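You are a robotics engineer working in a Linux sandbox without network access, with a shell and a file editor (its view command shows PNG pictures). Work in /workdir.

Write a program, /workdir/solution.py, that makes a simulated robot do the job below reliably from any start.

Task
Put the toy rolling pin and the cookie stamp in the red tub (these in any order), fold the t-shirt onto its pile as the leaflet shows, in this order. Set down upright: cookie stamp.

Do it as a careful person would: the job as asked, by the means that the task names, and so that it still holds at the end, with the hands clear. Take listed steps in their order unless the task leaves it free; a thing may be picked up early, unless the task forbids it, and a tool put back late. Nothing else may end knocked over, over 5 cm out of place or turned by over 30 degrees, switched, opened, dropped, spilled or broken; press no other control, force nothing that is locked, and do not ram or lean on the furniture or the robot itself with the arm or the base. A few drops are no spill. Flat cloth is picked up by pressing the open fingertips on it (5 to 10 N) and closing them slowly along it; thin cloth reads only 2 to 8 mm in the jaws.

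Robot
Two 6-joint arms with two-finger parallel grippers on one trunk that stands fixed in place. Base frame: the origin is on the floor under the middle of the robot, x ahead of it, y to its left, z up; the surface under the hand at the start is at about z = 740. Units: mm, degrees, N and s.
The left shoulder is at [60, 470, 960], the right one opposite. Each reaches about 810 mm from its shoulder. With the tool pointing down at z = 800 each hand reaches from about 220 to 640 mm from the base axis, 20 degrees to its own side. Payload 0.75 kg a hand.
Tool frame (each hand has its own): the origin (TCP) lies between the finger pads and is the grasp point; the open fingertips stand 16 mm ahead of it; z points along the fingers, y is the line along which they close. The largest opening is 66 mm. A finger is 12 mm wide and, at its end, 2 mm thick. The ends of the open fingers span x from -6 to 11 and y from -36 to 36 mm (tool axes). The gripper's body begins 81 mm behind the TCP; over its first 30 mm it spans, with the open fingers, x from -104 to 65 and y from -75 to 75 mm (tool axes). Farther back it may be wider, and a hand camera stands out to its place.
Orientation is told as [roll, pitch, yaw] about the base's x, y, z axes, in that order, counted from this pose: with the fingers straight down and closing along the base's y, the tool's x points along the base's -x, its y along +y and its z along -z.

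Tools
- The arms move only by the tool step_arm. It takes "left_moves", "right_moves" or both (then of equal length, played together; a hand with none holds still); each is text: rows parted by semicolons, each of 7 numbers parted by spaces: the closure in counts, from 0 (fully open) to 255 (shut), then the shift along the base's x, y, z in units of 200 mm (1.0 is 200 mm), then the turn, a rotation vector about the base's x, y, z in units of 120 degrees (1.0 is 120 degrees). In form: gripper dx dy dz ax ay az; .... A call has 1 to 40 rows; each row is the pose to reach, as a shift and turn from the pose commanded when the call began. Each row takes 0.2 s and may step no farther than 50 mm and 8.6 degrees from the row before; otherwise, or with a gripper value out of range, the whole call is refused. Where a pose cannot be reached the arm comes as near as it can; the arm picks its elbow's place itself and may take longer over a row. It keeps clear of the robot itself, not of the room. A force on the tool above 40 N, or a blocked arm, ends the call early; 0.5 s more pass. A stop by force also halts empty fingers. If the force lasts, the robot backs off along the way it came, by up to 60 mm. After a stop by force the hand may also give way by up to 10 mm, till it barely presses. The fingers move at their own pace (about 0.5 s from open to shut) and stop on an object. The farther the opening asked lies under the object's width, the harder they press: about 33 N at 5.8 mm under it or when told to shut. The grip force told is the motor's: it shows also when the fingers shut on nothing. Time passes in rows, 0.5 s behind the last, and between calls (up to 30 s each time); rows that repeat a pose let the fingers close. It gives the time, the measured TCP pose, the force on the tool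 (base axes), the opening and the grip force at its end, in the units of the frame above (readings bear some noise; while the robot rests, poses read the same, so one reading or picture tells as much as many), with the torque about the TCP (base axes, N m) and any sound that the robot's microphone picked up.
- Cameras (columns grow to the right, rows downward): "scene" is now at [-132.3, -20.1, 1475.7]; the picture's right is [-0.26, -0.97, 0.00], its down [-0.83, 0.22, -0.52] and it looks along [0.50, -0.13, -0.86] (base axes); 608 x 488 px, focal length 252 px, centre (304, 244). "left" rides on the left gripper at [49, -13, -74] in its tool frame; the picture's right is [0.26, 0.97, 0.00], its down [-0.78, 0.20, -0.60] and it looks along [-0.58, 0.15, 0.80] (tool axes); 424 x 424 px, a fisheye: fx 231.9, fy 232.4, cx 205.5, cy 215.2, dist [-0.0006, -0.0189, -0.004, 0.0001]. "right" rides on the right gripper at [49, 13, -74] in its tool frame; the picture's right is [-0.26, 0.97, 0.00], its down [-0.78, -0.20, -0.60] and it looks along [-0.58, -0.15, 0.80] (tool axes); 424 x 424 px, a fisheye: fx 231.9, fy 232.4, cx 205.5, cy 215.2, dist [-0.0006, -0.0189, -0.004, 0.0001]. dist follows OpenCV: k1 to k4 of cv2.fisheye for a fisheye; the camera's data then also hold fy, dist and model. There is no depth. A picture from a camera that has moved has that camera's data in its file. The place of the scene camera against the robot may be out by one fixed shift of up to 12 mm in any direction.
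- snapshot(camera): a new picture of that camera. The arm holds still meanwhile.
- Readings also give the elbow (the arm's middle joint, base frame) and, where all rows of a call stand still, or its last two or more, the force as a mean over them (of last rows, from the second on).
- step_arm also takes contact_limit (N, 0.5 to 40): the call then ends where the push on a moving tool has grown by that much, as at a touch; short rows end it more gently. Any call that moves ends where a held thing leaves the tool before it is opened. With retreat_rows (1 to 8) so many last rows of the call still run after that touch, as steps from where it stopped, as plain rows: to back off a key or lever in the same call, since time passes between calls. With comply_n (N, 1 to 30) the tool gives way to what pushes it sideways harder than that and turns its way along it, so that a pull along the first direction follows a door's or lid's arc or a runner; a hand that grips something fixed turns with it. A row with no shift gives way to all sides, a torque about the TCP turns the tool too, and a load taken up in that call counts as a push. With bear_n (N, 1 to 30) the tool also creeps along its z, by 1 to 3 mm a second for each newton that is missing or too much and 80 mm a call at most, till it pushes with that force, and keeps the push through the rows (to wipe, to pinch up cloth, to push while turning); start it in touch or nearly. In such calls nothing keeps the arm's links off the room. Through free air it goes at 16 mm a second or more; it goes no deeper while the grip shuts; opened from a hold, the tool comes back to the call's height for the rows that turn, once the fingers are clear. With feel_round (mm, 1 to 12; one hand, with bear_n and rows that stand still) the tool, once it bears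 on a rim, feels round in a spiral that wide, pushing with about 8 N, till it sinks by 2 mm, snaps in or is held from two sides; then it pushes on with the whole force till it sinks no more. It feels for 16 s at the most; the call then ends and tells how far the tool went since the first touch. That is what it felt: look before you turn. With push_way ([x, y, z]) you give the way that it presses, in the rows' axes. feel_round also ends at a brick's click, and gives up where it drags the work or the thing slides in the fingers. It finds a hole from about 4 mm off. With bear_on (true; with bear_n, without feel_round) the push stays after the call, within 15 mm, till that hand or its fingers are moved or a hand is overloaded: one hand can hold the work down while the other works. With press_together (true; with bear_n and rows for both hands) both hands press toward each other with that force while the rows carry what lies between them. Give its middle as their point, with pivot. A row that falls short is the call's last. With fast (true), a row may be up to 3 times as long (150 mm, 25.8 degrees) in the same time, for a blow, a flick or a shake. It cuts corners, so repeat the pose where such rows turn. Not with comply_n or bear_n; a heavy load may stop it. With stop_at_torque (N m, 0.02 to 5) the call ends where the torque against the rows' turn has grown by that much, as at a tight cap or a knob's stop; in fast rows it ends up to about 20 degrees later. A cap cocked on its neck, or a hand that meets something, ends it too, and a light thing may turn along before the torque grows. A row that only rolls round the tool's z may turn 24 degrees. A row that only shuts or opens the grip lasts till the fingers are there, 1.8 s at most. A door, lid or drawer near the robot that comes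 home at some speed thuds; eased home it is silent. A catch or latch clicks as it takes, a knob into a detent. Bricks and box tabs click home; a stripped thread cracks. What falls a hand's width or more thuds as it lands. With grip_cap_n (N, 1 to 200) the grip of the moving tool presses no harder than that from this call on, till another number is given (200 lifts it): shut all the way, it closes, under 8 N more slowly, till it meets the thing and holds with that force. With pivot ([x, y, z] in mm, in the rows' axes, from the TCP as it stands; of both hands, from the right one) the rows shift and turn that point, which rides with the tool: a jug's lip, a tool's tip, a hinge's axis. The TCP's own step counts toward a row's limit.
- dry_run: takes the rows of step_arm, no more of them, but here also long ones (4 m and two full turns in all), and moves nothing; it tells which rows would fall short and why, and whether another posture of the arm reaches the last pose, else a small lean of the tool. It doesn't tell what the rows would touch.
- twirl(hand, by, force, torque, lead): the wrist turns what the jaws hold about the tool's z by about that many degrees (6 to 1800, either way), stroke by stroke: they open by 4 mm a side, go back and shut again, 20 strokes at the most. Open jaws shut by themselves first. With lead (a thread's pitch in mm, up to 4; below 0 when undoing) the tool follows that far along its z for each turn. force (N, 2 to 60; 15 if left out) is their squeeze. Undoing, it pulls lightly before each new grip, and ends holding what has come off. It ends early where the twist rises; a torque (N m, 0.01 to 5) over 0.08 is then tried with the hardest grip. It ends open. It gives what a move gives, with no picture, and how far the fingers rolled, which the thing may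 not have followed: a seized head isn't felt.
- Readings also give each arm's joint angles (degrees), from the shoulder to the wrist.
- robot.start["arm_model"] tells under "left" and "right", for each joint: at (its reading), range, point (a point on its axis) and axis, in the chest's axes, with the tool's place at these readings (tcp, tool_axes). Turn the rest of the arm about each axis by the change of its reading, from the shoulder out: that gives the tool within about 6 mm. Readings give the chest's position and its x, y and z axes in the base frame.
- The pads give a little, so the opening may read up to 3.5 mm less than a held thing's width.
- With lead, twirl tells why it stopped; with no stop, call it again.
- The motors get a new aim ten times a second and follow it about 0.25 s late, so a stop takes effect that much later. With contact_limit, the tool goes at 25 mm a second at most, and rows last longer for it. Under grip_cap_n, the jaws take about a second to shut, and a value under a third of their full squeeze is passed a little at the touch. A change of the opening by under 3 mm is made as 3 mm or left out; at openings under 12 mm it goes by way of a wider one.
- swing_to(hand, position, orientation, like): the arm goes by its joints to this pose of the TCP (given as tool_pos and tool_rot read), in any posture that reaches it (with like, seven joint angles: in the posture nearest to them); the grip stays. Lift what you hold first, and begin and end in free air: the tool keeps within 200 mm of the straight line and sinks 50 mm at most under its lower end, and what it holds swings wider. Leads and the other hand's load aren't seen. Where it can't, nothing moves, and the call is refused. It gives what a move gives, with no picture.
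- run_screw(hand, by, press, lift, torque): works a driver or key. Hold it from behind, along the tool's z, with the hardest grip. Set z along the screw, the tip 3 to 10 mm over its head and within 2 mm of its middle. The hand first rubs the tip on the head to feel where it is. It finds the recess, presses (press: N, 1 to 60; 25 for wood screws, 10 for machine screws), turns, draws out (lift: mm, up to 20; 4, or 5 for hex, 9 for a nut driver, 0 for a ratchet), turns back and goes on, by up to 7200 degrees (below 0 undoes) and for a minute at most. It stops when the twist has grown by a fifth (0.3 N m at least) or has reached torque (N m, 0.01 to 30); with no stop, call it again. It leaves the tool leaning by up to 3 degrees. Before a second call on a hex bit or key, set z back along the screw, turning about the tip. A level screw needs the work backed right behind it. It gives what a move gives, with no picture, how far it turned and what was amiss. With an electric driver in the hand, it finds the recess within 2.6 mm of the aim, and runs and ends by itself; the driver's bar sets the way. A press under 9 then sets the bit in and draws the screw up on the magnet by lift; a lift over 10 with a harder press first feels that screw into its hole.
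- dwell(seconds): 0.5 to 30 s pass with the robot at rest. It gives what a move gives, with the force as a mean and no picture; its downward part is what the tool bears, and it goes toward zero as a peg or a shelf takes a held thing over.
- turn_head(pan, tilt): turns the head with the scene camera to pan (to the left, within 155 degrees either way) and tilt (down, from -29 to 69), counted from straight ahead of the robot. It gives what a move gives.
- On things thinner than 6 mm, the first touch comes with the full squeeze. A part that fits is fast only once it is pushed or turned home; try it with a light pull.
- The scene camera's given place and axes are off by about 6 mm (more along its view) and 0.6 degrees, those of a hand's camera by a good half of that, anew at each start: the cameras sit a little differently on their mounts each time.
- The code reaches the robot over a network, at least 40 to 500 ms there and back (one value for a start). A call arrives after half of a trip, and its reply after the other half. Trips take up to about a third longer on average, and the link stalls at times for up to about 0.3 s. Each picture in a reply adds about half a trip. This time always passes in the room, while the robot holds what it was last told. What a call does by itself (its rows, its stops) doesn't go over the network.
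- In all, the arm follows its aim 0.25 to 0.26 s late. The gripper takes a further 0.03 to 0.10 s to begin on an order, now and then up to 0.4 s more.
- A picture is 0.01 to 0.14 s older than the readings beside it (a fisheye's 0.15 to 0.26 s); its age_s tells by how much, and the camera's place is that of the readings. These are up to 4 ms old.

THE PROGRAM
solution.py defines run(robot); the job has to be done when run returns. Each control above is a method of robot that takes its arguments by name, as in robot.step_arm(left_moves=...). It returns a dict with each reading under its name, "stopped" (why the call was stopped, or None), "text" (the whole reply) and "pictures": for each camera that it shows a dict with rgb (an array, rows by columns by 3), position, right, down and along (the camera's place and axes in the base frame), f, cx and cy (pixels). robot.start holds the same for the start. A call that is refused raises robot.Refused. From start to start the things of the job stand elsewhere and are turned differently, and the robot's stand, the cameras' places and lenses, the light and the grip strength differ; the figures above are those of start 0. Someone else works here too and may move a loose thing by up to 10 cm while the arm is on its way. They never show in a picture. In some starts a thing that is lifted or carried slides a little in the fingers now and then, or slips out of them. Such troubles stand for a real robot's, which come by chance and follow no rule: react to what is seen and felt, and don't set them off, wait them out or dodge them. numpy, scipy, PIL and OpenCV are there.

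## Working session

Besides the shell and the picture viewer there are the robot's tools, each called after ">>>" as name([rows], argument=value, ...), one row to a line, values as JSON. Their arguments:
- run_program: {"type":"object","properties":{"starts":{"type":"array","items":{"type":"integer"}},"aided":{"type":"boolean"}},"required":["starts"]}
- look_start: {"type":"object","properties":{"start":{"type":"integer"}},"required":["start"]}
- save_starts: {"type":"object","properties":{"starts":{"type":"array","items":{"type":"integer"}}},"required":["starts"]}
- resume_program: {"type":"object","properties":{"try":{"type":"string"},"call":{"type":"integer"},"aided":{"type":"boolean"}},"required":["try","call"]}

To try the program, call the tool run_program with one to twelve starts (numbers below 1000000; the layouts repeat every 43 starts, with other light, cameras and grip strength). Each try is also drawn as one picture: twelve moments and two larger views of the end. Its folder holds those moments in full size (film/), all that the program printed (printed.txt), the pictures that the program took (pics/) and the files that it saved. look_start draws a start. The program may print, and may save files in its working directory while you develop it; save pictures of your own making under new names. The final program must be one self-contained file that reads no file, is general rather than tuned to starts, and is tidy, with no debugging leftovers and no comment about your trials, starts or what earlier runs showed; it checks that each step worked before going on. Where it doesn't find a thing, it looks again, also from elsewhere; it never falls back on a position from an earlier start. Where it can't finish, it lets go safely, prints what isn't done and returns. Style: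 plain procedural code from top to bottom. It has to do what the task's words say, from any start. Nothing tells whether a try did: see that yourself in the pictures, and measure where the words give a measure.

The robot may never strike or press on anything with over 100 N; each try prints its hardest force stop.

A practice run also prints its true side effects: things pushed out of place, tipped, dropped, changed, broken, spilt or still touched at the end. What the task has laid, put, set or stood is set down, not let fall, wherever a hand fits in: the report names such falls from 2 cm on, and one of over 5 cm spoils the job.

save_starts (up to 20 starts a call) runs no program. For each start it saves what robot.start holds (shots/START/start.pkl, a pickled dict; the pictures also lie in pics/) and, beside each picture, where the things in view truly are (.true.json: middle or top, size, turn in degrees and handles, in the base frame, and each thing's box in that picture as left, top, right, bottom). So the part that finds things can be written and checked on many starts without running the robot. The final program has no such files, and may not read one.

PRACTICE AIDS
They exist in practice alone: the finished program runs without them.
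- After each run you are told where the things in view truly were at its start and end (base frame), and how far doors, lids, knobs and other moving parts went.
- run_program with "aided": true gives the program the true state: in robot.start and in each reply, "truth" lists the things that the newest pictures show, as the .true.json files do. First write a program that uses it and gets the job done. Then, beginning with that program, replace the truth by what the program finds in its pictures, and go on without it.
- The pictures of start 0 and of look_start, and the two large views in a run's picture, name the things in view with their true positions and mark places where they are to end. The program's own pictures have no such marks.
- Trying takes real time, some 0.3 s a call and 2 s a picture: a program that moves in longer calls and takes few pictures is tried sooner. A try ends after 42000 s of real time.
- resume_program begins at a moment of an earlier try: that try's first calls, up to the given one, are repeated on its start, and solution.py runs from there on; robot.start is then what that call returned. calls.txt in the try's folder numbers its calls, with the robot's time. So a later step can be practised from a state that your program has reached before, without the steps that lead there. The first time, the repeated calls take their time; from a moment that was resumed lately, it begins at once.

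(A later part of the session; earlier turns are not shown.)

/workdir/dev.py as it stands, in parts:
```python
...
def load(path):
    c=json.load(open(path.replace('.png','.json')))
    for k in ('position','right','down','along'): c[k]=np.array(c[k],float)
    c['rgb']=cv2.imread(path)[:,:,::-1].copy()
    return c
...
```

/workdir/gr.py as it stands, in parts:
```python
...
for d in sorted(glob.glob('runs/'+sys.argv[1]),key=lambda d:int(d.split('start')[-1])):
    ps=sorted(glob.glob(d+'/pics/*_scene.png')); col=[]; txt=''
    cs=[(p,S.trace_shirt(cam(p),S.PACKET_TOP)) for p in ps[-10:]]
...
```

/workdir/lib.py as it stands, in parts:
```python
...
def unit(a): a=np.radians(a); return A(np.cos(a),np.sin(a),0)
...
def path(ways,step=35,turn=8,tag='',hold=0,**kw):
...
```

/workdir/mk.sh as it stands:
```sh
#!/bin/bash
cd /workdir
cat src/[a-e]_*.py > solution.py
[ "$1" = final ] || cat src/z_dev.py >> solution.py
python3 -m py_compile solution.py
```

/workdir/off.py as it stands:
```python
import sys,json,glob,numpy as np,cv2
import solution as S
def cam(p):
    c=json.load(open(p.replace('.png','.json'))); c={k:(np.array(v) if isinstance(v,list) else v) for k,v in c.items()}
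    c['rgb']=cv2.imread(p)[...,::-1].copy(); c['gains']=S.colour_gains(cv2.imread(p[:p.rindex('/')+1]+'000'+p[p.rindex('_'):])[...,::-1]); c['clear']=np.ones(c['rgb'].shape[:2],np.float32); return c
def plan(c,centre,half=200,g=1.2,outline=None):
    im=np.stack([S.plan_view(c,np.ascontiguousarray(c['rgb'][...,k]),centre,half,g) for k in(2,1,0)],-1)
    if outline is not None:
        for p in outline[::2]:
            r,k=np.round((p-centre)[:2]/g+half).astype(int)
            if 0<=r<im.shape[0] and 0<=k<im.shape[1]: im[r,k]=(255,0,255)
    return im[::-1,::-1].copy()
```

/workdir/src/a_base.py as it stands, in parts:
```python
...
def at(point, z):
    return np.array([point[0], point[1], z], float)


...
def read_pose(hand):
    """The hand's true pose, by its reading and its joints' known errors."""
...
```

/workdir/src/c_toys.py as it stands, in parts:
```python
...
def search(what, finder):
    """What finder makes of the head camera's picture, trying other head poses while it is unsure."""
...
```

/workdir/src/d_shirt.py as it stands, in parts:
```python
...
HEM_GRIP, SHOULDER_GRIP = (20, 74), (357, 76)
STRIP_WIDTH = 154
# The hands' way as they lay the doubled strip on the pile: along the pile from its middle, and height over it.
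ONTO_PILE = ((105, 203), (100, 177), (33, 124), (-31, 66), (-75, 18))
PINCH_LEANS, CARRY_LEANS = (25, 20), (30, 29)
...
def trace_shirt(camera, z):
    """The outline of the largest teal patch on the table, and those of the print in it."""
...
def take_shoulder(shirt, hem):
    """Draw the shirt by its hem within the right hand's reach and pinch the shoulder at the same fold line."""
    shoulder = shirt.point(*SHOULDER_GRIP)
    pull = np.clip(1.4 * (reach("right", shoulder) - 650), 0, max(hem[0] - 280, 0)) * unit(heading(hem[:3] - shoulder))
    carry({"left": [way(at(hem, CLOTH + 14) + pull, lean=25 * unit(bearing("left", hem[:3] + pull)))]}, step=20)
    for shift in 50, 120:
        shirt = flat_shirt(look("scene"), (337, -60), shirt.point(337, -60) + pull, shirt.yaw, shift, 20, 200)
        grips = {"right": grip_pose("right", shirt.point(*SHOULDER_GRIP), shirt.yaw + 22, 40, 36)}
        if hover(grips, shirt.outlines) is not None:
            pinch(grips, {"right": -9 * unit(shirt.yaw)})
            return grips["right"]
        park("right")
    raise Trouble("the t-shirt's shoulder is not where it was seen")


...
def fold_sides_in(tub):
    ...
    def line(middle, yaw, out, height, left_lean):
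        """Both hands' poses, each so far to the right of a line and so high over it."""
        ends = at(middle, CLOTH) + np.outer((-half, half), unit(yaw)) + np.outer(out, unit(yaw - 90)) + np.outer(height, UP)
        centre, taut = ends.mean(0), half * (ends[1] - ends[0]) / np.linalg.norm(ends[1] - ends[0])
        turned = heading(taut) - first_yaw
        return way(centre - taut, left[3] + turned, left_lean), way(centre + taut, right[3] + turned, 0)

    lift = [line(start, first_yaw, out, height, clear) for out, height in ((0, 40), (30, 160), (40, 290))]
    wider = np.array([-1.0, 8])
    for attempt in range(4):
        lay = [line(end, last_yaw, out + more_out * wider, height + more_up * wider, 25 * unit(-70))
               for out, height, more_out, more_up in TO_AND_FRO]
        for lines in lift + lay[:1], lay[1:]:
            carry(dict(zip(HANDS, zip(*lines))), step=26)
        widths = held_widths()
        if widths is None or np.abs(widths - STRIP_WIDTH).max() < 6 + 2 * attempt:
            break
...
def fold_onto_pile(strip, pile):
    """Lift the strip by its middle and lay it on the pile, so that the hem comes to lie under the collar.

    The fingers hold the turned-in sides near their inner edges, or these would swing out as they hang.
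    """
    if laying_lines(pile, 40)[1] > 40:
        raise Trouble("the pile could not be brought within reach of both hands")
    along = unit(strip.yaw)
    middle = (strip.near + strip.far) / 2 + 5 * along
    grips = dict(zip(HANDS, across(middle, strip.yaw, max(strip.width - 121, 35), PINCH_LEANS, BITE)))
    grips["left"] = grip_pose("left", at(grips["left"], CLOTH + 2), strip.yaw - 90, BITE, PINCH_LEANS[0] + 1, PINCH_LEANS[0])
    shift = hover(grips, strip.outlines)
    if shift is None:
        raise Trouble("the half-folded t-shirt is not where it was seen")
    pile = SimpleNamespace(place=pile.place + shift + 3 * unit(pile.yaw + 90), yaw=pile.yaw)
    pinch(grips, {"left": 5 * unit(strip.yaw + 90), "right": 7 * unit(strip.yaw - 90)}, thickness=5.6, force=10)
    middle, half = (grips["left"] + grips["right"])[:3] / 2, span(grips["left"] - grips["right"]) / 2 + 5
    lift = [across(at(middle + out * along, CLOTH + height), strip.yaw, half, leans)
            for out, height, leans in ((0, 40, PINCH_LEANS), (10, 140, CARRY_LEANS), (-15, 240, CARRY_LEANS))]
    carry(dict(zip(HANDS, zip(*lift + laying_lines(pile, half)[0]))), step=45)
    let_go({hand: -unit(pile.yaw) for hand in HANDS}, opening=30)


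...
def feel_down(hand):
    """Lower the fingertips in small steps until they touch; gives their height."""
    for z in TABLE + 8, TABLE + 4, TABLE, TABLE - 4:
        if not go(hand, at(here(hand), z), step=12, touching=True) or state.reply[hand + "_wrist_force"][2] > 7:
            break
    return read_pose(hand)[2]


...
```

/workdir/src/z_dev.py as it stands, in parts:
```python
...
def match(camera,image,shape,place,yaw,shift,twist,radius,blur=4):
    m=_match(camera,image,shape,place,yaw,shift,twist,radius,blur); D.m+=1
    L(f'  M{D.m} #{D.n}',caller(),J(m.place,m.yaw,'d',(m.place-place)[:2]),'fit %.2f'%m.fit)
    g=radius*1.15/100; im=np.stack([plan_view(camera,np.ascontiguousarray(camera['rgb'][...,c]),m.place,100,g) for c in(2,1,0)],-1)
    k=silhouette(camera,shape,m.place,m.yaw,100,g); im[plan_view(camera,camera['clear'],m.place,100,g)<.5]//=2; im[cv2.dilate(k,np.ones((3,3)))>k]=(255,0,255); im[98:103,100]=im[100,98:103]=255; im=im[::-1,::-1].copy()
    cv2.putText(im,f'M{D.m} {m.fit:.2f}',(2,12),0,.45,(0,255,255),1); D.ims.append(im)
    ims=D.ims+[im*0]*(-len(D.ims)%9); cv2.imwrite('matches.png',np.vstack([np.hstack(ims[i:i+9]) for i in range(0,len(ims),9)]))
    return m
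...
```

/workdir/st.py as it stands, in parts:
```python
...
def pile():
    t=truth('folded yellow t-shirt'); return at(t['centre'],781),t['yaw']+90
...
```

```bash
cd /workdir && cat > t8.py <<'E'
from off import *
rows=[]
for s in sys.argv[1:]:
    d=f'runs/{s}'; 
    ps=sorted(glob.glob(d+'/pics/*_scene.png')); ims=[]
    # last strip picture
    last=None
    for p in ps[-16:]:
        t=S.trace_shirt(cam(p),S.CLOTH+10)
        if t and np.ptp(t.points[:,0])>330: last=(p,t)
    p,t=last; c=cam(p); m=S.at((t.points.min(0)+t.points.max(0))/2,752)
    im=plan(c,m,130,1.8)[:,50:211].copy()
    b=cv2.imread(d+'/size_4.png'); b=np.pad(b,((0,0),(5,5),(0,0)))
    cv2.putText(im,s.split('start')[-1],(2,11),0,.4,(255,255,255),1)
    rows.append(np.vstack([im,b]))
n=6; rows+=[rows[0]*0]*(-len(rows)%n)
cv2.imwrite('v/a.png',cv2.resize(np.vstack([np.hstack(rows[i:i+n]) for i in range(0,len(rows),n)]),None,fx=1.5,fy=1.5,interpolation=cv2.INTER_CUBIC))
E
python3 t8.py $(cd runs; ls -d 133_*); grep -h "S 4" runs/133_*/log.txt | cut -c1-140
```

```text
  S 4 143 rect 199 179 -2 u [-115,87] v [-91,87] top 812 neck [82,1] cor [[-88,72],[-101,-78],[70,-94],[88,71]]
  S 4 182 rect 197 183 -6 u [-108,100] v [-92,91] top 812 neck [78,0] cor [[-108,-72],[68,-91],[92,67],[-92,78]]
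  S 4 164 rect 200 180 -2 u [-110,94] v [-97,87] top 811 neck [93,4] cor [[-102,-78],[73,-91],[91,87],[-81,88]]
  S 4 147 rect 203 169 4 u [-113,95] v [-78,98] top 810 neck [92,9] cor [[-91,-79],[94,-75],[81,90],[-104,66]]
  S 4 165 rect 199 172 0 u [-99,100] v [-73,99] top 814 neck [80,12] cor [[-90,85],[-98,-72],[84,-69],[74,90]]
  S 4 165 rect 205 175 0 u [-117,88] v [-87,89] top 811 neck [96,14] cor [[-85,81],[-96,-76],[78,-88],[87,93]]
  S 4 149 rect 205 155 -10 u [-128,88] v [-87,82] top 815 neck [80,-25] cor [[-120,-62],[64,-86],[89,52],[-88,86]]
  S 4 165 rect 198 164 -1 u [-106,93] v [-72,91] top 816 neck [85,-5] cor [[-93,75],[-102,-72],[99,-53],[85,80]]
  S 4 168 rect 197 164 -5 u [-117,86] v [-91,87] top 812 neck [80,-22] cor [[-109,-67],[74,-90],[84,69],[-85,84]]
  S 4 182 rect 197 175 -1 u [-83,116] v [-74,100] top 808 neck [92,-5] cor [[-81,80],[-87,-82],[83,-87],[89,79]]
  S 4 161 rect 202 196 1 u [-105,97] v [-104,93] top 812 neck [93,29] cor [[-85,78],[-91,-89],[65,-102],[87,94]]
  S 4 161 rect 204 160 2 u [-95,106] v [-72,91] top 817 neck [94,-8] cor [[-79,76],[-91,-73],[98,-67],[94,76]]
```

View /workdir/v/a.png

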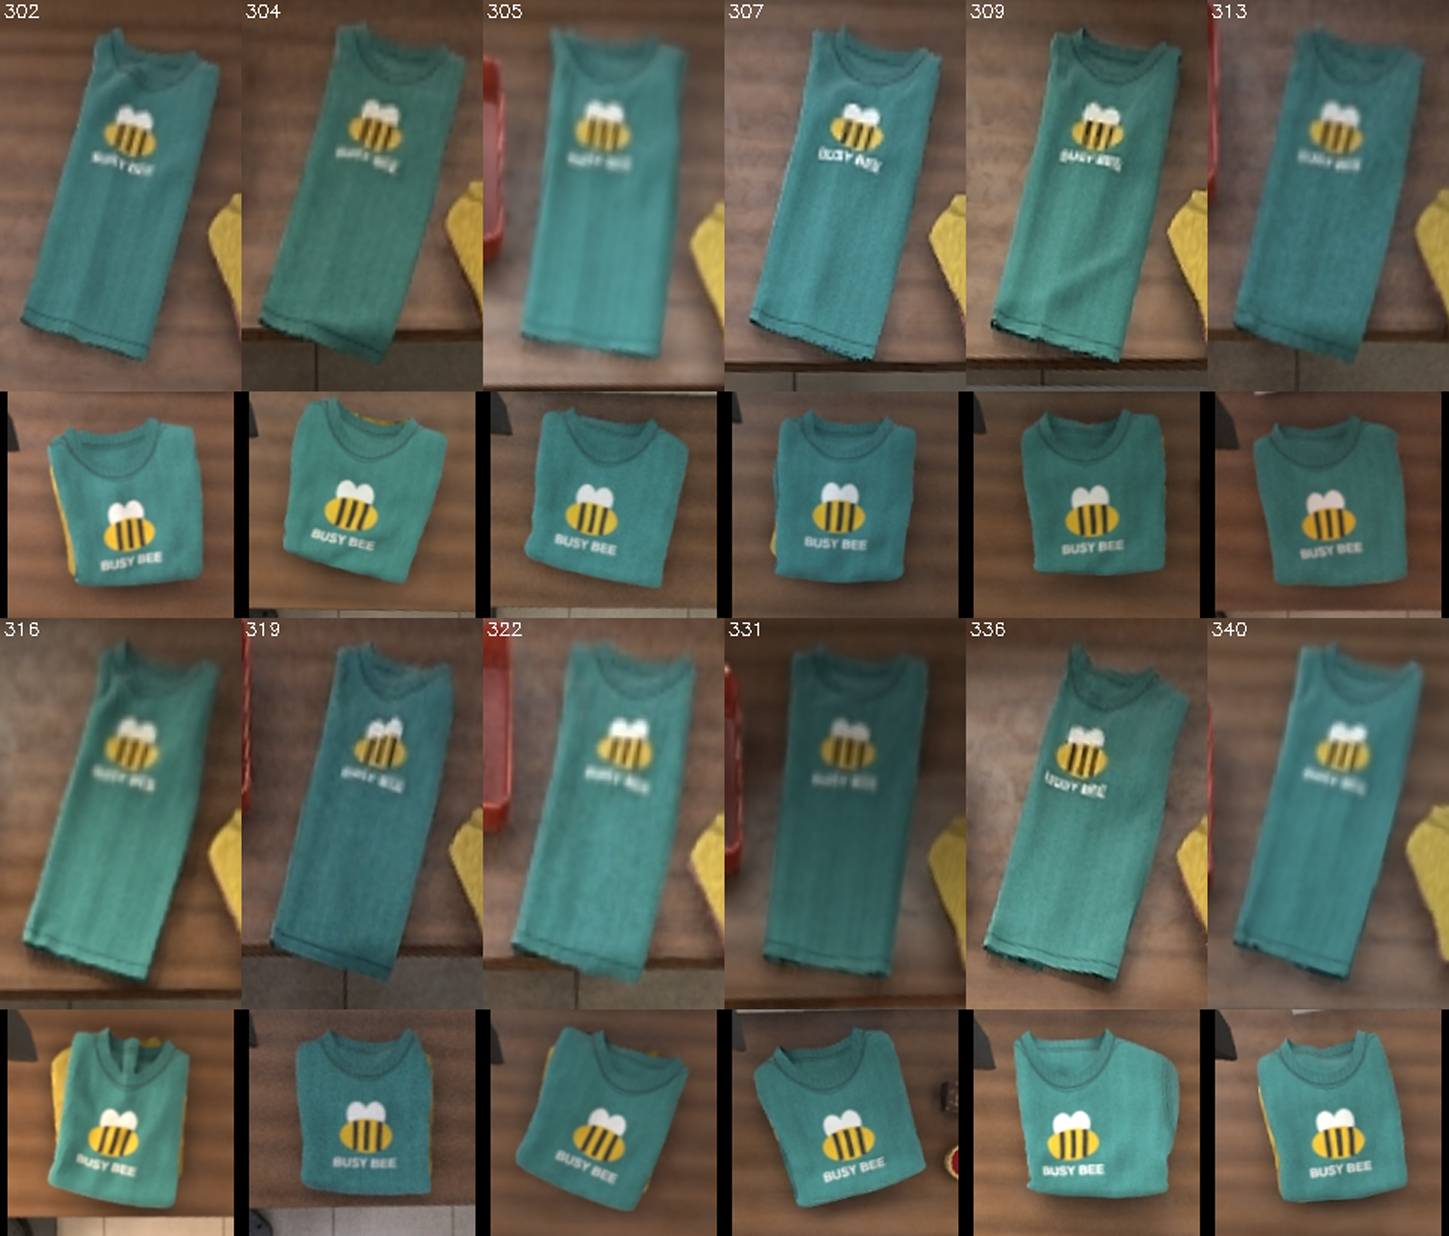

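```bash
cd /workdir && grep -nE "take_hem|take_shoulder|pinch<|press<|hover<|flat_shirt" runs/133_start336/log.txt | cut -c1-190 | head -30; echo; for d in runs/133_*; do echo -n "$d "; grep -E "pinch<take_shoulder" $d/log.txt | head -1 | cut -d' ' -f5-12 | tr '\n' ' '; grep "N hang" $d/log.txt | tail -1; done
```

```text
6:  M1 #2 flat_shirt<search [434,-178,743] 5 d [-66,-28] fit 0.90
66:  M24 #52 flat_shirt<search [436,-188,743] 5 d [-64,-38] fit 0.91
67:#53 98 [85] hover<take_hem l [262,-81,770,-70,0,0] e [-7,2,-2] F [0,1,1] w 39.4 q [71,63,0,40,-2,76,-2] 
68:  M25 #54 hover<take_hem [265,-81,745] -1 d [3,0] fit 0.92
69:#55 101 [92] press<take_hem l [265,-81,737,-70,0,0] e [1,-4,6] F [-4,14,8] w 39.4 q [70,68,0,34,-2,76,-2] 
70:#56 103 [114] take_hem<fold_sides_in l [265,-13,735,-77,0,0] e [3,-15,9] F [3,-12,12] w 39.8 q [68,52,0,67,-2,58,-12] 
72:  M26 #58 flat_shirt<search [418,-156,743] -5 d [-82,-6] fit 0.88
73:#59 111 [130] hover<take_hem l [246,-66,770,-5,0,0] e [-6,9,-8] F [-4,10,2] w 39.4 q [72,56,0,54,-2,70,64] 
74:  M27 #60 hover<take_hem [247,-75,745] 0 d [1,-9] fit 0.91
75:#61 113 [136] press<pinch l [247,-75,737,-5,0,0] e [1,-7,7] F [-3,11,4] w 39.4 q [72,64,0,41,-2,73,63] 
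76:#62 116 [163] pinch<take_hem l [247,-75,734,-5,0,0] e [3,-12,9] F [1,1,6] w 3.7 q [72,65,0,40,-2,73,63] 
78:  M28 #64 flat_shirt<take_shoulder [542,-223,743] -6 d [-8,5] fit 0.96
79:#65 122 [215] hover<take_shoulder r [575,-89,787,16,14,4] e [-6,-1,-9] F [-9,-9,1] w 40.1 q [38,63,0,38,-7,68,26] 
80:  M29 #66 hover<take_shoulder [578,-107,745] -2 d [3,-17] fit 0.89
81:#67 124 [236] press<pinch r [578,-107,739,16,14,4] e [2,1,4] F [2,2,2] w 40.1 q [36,64,0,41,-6,61,25] 
82:#68 127 [263] pinch<take_shoulder r [578,-107,733,16,14,4] e [6,4,9] F [-3,-1,8] w 3.7 q [36,65,0,40,-7,61,25] 
144:#116 244 [616] hover<fold_onto_pile l [469,-13,800,-104,-6,-24] e [-7,4,-8] F [-7,7,2] w 54.7 q [43,60,0,44,21,64,-71] 
145:#116 244 [616] hover<fold_onto_pile r [449,-94,795,-104,5,19] e [-3,-4,-7] F [-4,-5,2] w 54.1 q [39,38,0,86,18,42,133] 
146:  M36 #117 hover<fold_onto_pile [473,-15,752] 0 d [3,-2] fit 0.87
147:  M37 #118 hover<fold_onto_pile [458,-87,752] -1 d [9,7] fit 0.83
148:#119 248 [635] press<pinch l [475,-11,742,-104,-6,-24] e [5,-2,9] F [-2,2,2] w 53.7 q [42,68,0,36,22,64,-72] 
149:#119 248 [635] press<pinch r [455,-92,742,-104,5,19] e [3,5,6] F [-4,-3,3] w 54.1 q [39,44,0,82,19,39,131] 
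150:#120 251 [677] pinch<fold_onto_pile l [475,-11,735,-104,-6,-25] e [8,-8,15] F [-1,0,6] w 5.8 q [42,68,0,37,23,61,-74] 
151:#120 251 [677] pinch<fold_onto_pile r [455,-92,735,-104,5,19] e [5,8,8] F [-2,-1,4] w 6.5 q [39,45,0,82,20,37,131] 

runs/133_start302 r [583,-4,737,38,28,22] e [7,4,10] F [-9,-6,5] w 3.6   N hang [[-2,27,298],[-17,20,159],[289,21,67],[290,67,238]]
runs/133_start304 r [613,-57,736,19,31,11] e [3,2,7] F [-5,-6,2] w 3.0   N hang [[-7,14,305],[-17,-8,162],[281,-8,66],[293,12,220]]
runs/133_start305 r [598,-130,736,6,15,2] e [5,4,7] F [2,2,10] w 4.1   N hang [[-7,17,300],[-16,10,165],[287,15,81],[304,33,235]]
runs/133_start307 r [615,-40,737,27,32,16] e [8,2,10] F [-4,-2,5] w 3.4   N hang [[-17,11,300],[-39,-18,178],[256,3,62],[294,38,225]]
runs/133_start309 r [603,-39,736,31,31,19] e [7,7,7] F [7,6,4] w 3.8   N hang [[-22,10,300],[-31,-5,159],[271,1,64],[291,23,225]]
runs/133_start313 r [614,-71,741,18,30,9] e [8,5,8] F [4,2,6] w 3.6   N hang [[-13,23,300],[-23,22,169],[273,13,74],[293,35,228]]
runs/133_start316 r [614,-45,737,37,30,22] e [5,5,9] F [-8,-6,4] w 3.6   N hang [[-12,11,296],[-22,8,175],[269,2,81],[296,30,221]]
runs/133_start319 r [606,-59,736,20,29,11] e [4,3,7] F [-5,-3,2] w 3.5   N hang [[-13,12,305],[-20,-11,159],[282,7,74],[299,26,236]]
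runs/133_start322 r [609,-105,735,8,23,3] e [3,8,7] F [8,7,8] w 4.1   N hang [[-9,15,308],[-21,0,162],[281,13,69],[299,36,242]]
runs/133_start331 r [605,-120,735,9,18,3] e [4,6,9] F [-7,-4,6] w 3.8   N hang [[-11,-1,304],[-20,-12,166],[279,-2,73],[302,23,231]]
runs/133_start336 r [578,-107,733,16,14,4] e [6,4,9] F [-3,-1,8] w 3.7   N hang [[-7,14,296],[-1,6,171],[296,-10,99],[301,19,221]]
runs/133_start340 r [590,-90,733,15,18,5] e [5,4,15] F [-4,-2,10] w 3.2   N hang [[-11,3,293],[-28,0,169],[268,-10,63],[298,30,224]]
```

```bash
cd /workdir && python3 -c "
from off import *
d='runs/133_start336/pics/'
ims=[plan(cam(d+n),S.at((560,-170),743),200,1.7) for n in ('072_scene.png','079_scene.png','087_scene.png')]
ims.append(cv2.resize(cv2.imread(d+'081_right.png')[::-1,::-1],(401,401)))
cv2.imwrite('v/a.png',np.hstack(ims))"
```

```text
(no output)
```

View /workdir/v/a.png

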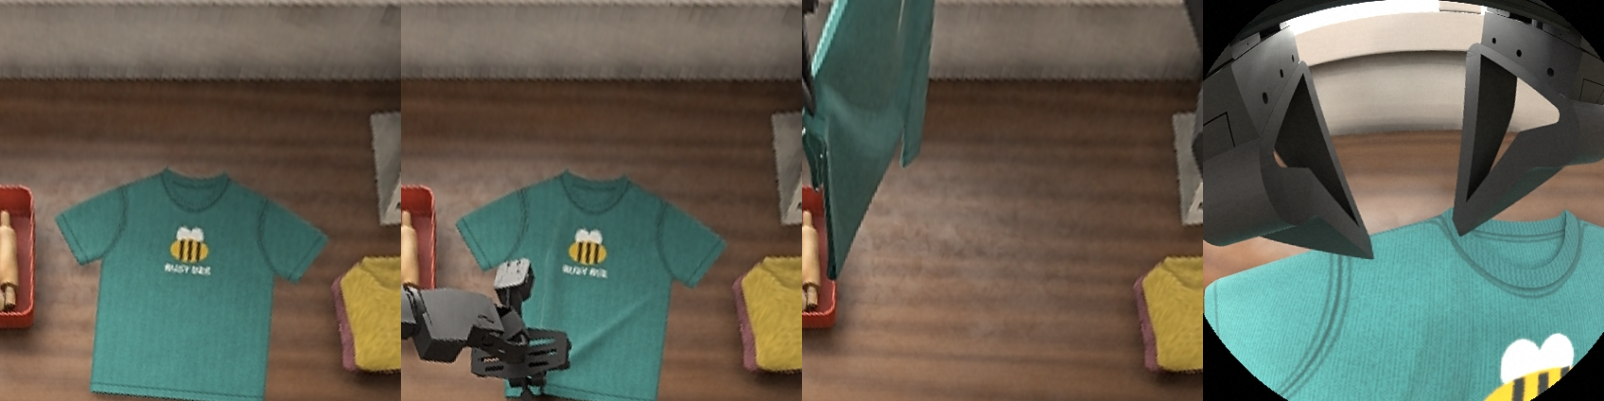

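```bash
cd /workdir && python3 -c "
import cv2,glob,re,numpy as np
ims=[]
for d in sorted(glob.glob('runs/133_*')):
    m=cv2.imread(d+'/matches.png')
    for l in open(d+'/log.txt'):
        r=re.match(r'  M(\d+) .*hover<take_shoulder',l)
        if r:
            i=int(r[1])-1; ims.append(m[i//9*201:i//9*201+201,i%9*201:i%9*201+201]); print(d,l.strip())
ims+=[ims[0]*0]*(-len(ims)%6)
cv2.imwrite('v/a.png',np.vstack([np.hstack(ims[i:i+6]) for i in range(0,len(ims),6)]))"; grep -h "M.*hover<take_shoulder" runs/0[6-9]*/log.txt runs/1*/log.txt | sed 's/.* d \[//; s/\] fit/ /; s/,/ /' | awk '{print $2}' | sort -n | uniq -c | tr '\n' ';' | tr -s ' '
```

```text
runs/133_start302 M29 #63 hover<take_shoulder [583,-4,745] 1 d [2,-9] fit 0.95
runs/133_start304 M38 #82 hover<take_shoulder [613,-57,745] 3 d [-7,6] fit 0.94
runs/133_start305 M29 #66 hover<take_shoulder [598,-130,745] 2 d [-4,5] fit 0.94
runs/133_start307 M29 #66 hover<take_shoulder [615,-40,745] 3 d [5,-5] fit 0.95
runs/133_start309 M27 #60 hover<take_shoulder [603,-39,745] 3 d [-10,-5] fit 0.94
runs/133_start313 M29 #66 hover<take_shoulder [614,-71,745] 5 d [-3,0] fit 0.94
runs/133_start316 M29 #66 hover<take_shoulder [614,-45,745] 5 d [-10,1] fit 0.91
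runs/133_start319 M29 #66 hover<take_shoulder [606,-59,745] 3 d [-7,2] fit 0.94
runs/133_start322 M29 #66 hover<take_shoulder [609,-105,745] 5 d [-7,7] fit 0.93
runs/133_start331 M29 #66 hover<take_shoulder [605,-120,745] 2 d [1,0] fit 0.94
runs/133_start336 M29 #66 hover<take_shoulder [578,-107,745] -2 d [3,-17] fit 0.89
runs/133_start340 M29 #66 hover<take_shoulder [590,-90,745] 3 d [4,-3] fit 0.94
 1 -17; 2 -9; 3 -5; 1 -3; 4 0; 2 1; 2 2; 2 3; 2 5; 1 6; 2 7;
```

View /workdir/v/a.png

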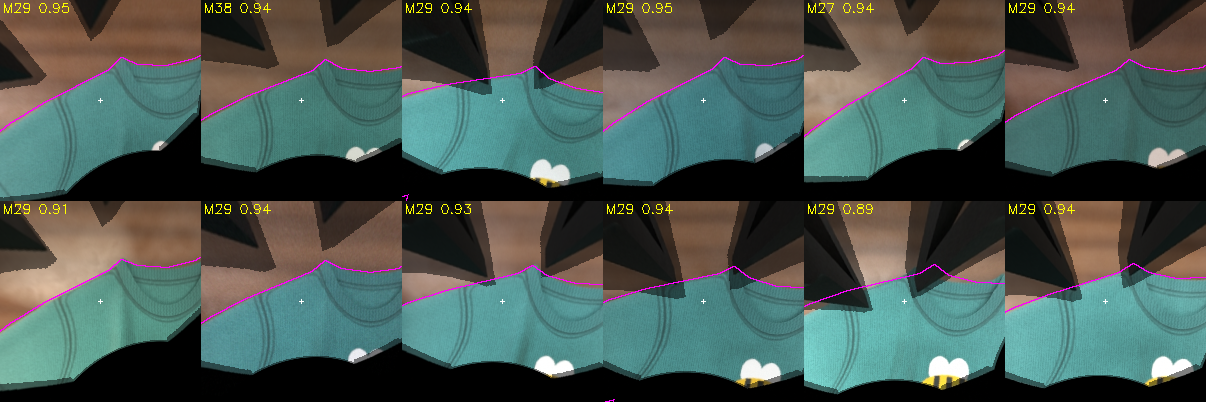

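```bash
cd /workdir && grep -n -B8 -A8 '!!' runs/133_start331/log.txt | cut -c1-200; grep -h "N held" runs/133_*/log.txt | tr '\n' ';'; echo; for d in runs/133_*; do grep -m1 "N held" $d/log.txt; done | awk '{a+=$4;b+=$5;n++} END{print a/n,b/n}'; python3 - <<'E'
import glob,re
for d in sorted(glob.glob('/workdir/runs/133_*')):
    L=open(d+'/log.txt').read().split('\n'); out=[]; back=False
    for i,l in enumerate(L):
        if 'S 3' in l: back=True
        if back and 'feel_down' in l and 'feel_down' not in L[i+1]:
            m=re.search(r'r \[(.*?)\] e \[(.*?)\] F \[(.*?)\]',l); p,e,F=[list(map(int,x.split(','))) for x in m.groups()]
            out.append(f'{p[2]}{e[2]:+d}/{F[2]}')
    print(d[-3:],out)
E
```

```text
215-#172 390 [1268] feel_down<push_pile r [391,-515,748,-73,9,-29] e [-3,-1,-2] F [-4,-2,4] w 65.6 q [9,25,0,131,-55,37,140] 
216-#173 391 [1269] feel_down<push_pile r [391,-515,744,-73,9,-29] e [-3,-1,1] F [-11,2,19] w 66.0 q [10,25,0,131,-55,37,140] 
217-#174 395 [1271] push_pile<steer_pile r [386,-526,856,-71,10,-28] e [3,1,-1] F [0,0,-5] w 65.6 q [8,4,0,131,-40,48,115] 
218-  N push -90 [433,-636,768] 17 to [435,-653,768] 19 goal [427,-655,768] 20
219-#175 398 [1273] park<search r [300,-620,980,0,0,0] e [2,1,-2] F [-3,3,-2] w 65.6 q [-32,-13,0,117,2,77,-25] 
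220-  M43 #176 search<find [433,-637,795] 15 d [-2,16] fit 0.76
221-#177 402 [1275] push_pile<steer_pile r [373,-521,793,-75,8,-29] e [-1,1,3] F [1,0,2] w 65.6 q [9,14,0,134,-46,43,130] 
222-#178 404 [1276] feel_down<push_pile r [373,-521,748,-75,8,-29] e [-2,-2,-3] F [-7,0,11] w 66.0 q [9,24,0,134,-56,37,143] 
223:#179 405 [1277] push_pile<steer_pile r [362,-535,856,-70,10,-28] e [9,13,-111] F [-2,1,7] w 65.5 q [9,24,0,134,-57,36,143] !! stopped in row 4 (right hand): the force on the tool passed its limit 
224-  N push -90 [433,-637,768] 15 to [435,-653,768] 20 goal [433,-655,768] 21
225-#180 408 [1278] park<search r [300,-620,980,0,0,0] e [-3,-3,-5] F [-4,3,-2] w 65.6 q [-33,-14,0,118,1,76,-25] 
226-  M44 #181 search<find [433,-637,795] 16 d [-2,16] fit 0.76
227-  P back 181 [429,-644,750] 15 [425,-644,770] 16
228-#183 411 [1281] size<fold_shirt r [453,-628,1065,15,-6,-2] e [-5,5,10] F [4,-2,3] w 65.6 q [-20,14,0,65,-2,105,-29] 
229-  S 4 182 rect 197 175 -1 u [-83,116] v [-74,100] top 808 neck [92,-5] cor [[-81,80],[-87,-82],[83,-87],[89,79]]
230-#185 414 [1283] park<size r [300,-620,980,0,0,0] e [4,-7,-8] F [4,-3,1] w 65.6 q [-33,-12,0,117,1,76,-26] 
  N held 0 151 153;  N held 0 145 150;  N held 0 146 162;  N held 0 154 160;  N held 0 162 151;  N held 0 161 148;  N held 0 158 150;  N held 0 159 146;  N held 0 161 163;  N held 0 161 148;  N held 0 153 139;  N held 0 146 149;  N held 0 155 149;  N held 0 161 169;  N held 0 149 149;  N held 0 164 148;  N held 0 151 148;  N held 0 154 152;  N held 0 153 138;  N held 0 169 157;  N held 0 167 153;  N held 0 156 153;  N held 0 163 167;  N held 0 156 156;  N held 0 156 163;  N held 0 159 163;  N held 0 146 150;
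156.583 152.167
302 ['744+3/11', '744+2/12', '744+2/14', '748-2/10', '744+1/15']
304 ['740+3/10', '744-1/9', '744-1/9', '740+3/11']
305 ['744+1/9', '744+1/9', '744+1/14', '744+1/12']
307 ['744+2/9', '744+1/9', '744+1/11', '744+1/12']
309 ['740+1/8', '740+1/13', '736+5/15', '744-4/10', '736+4/16']
313 ['744+4/8', '748+1/10', '748+1/15', '748+1/12', '748+1/13']
316 ['740+5/12', '744+0/10', '740+4/13']
319 ['740+0/7', '740+1/8', '740+1/12', '740+1/16', '740+1/15']
322 ['736+7/12', '744-1/15', '744+0/11', '744+0/8', '744+0/10']
331 ['744+2/12', '744+2/14', '740+6/15', '744+1/13', '748-3/11', '744+1/19', '748-3/11']
336 ['740+3/10', '740+4/12', '740+4/11', '744+0/8']
340 ['744+3/14', '748-1/11', '744+3/11', '748-1/10', '744+3/12']
```

```bash
cd /workdir && cp -r src src_133 && cat ed.py && python3 - <<'E'
import pickle,glob
s=pickle.load(open(sorted(glob.glob('/workdir/shots/*/start.pkl'))[0],'rb'))
m=s['arm_model']['right']
print([j['range'] for j in m['joints']] if 'joints' in m else m)
E
python3 - <<'E'
import sys; sys.path.insert(0,'/workdir')
import re
p='/workdir/src/d_shirt.py'; s=open(p).read()
def sub(a,b):
    global s
    assert s.count(a)==1,a
    s=s.replace(a,b)
sub('STRIP_WIDTH = 154','STRIP_WIDTH = 158')
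sub('np.array([-1.0, 8])','np.array([0.0, 11])')
sub('((105, 203), (100, 177), (33, 124), (-31, 66), (-75, 18))','((110, 203), (105, 177), (38, 124), (-26, 66), (-70, 18))')
sub('shirt.yaw + 22, 40, 36)}','shirt.yaw + 22, 40, 36, SHOULDER_LEAN)}')
sub('STRIP_WIDTH = 158\n','SHOULDER_LEAN = 30  # with less, the fingers hide the collar from the hand\'s camera\nSTRIP_WIDTH = 158\n')
sub('3 * unit(pile.yaw + 90), yaw=pile.yaw)','2 * unit(pile.yaw + 90), yaw=pile.yaw + 2)')
sub('    return read_pose(hand)[2]\n','    return max(read_pose(hand)[2], z + 1)\n')
open(p,'w').write(s)
E
./mk.sh; ls q; cat default_job.txt
```

```text
def sub(p,*pairs):
    p='/workdir/src/'+p; s=open(p).read()
    for a,b in zip(pairs[::2],pairs[1::2]):
        assert s.count(a)==1,(a,s.count(a)); s=s.replace(a,b)
    open(p,'w').write(s)
def between(p,a,b,new):
    p='/workdir/src/'+p; s=open(p).read(); i=s.index(a); j=s.index(b,i) if b else len(s)
    open(p,'w').write(s[:i]+new+s[j:])
{'at': [41.13, 9.62, 0.0, 83.25, 0.04, 87.66, 40.87], 'range': [[-175.0, 175.0], [-104.0, 70.0], [0.0, 0.0], [2.0, 178.0], [-175.0, 175.0], [-105.0, 126.0], [-175.0, 175.0]], 'point': [[60.0, -470.0, -48.0], [60.0, -470.0, 0.0], [60.0, -470.0, 0.0], [142.0, -398.4, 285.8], [292.5, -267.0, 275.8], [367.7, -201.3, 270.8], [366.9, -201.9, 166.1]], 'axis': [[0.0, 0.0, 1.0], [-0.6577, 0.7533, 0.0], [0.0, 0.0, 0.0], [-0.6577, 0.7533, 0.0], [0.7523, 0.6569, -0.0501], [-0.6577, 0.7533, 0.0007], [-0.0075, -0.0056, -1.0]], 'slides': [False, False, False, False, False, False, False], 'tcp': [366.3, -202.4, 71.1], 'tool_axes': [[-1.0, -0.0036, 0.0067], [-0.0036, 1.0, -0.0055], [-0.0067, -0.0056, -1.0]]}
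ALL()
```

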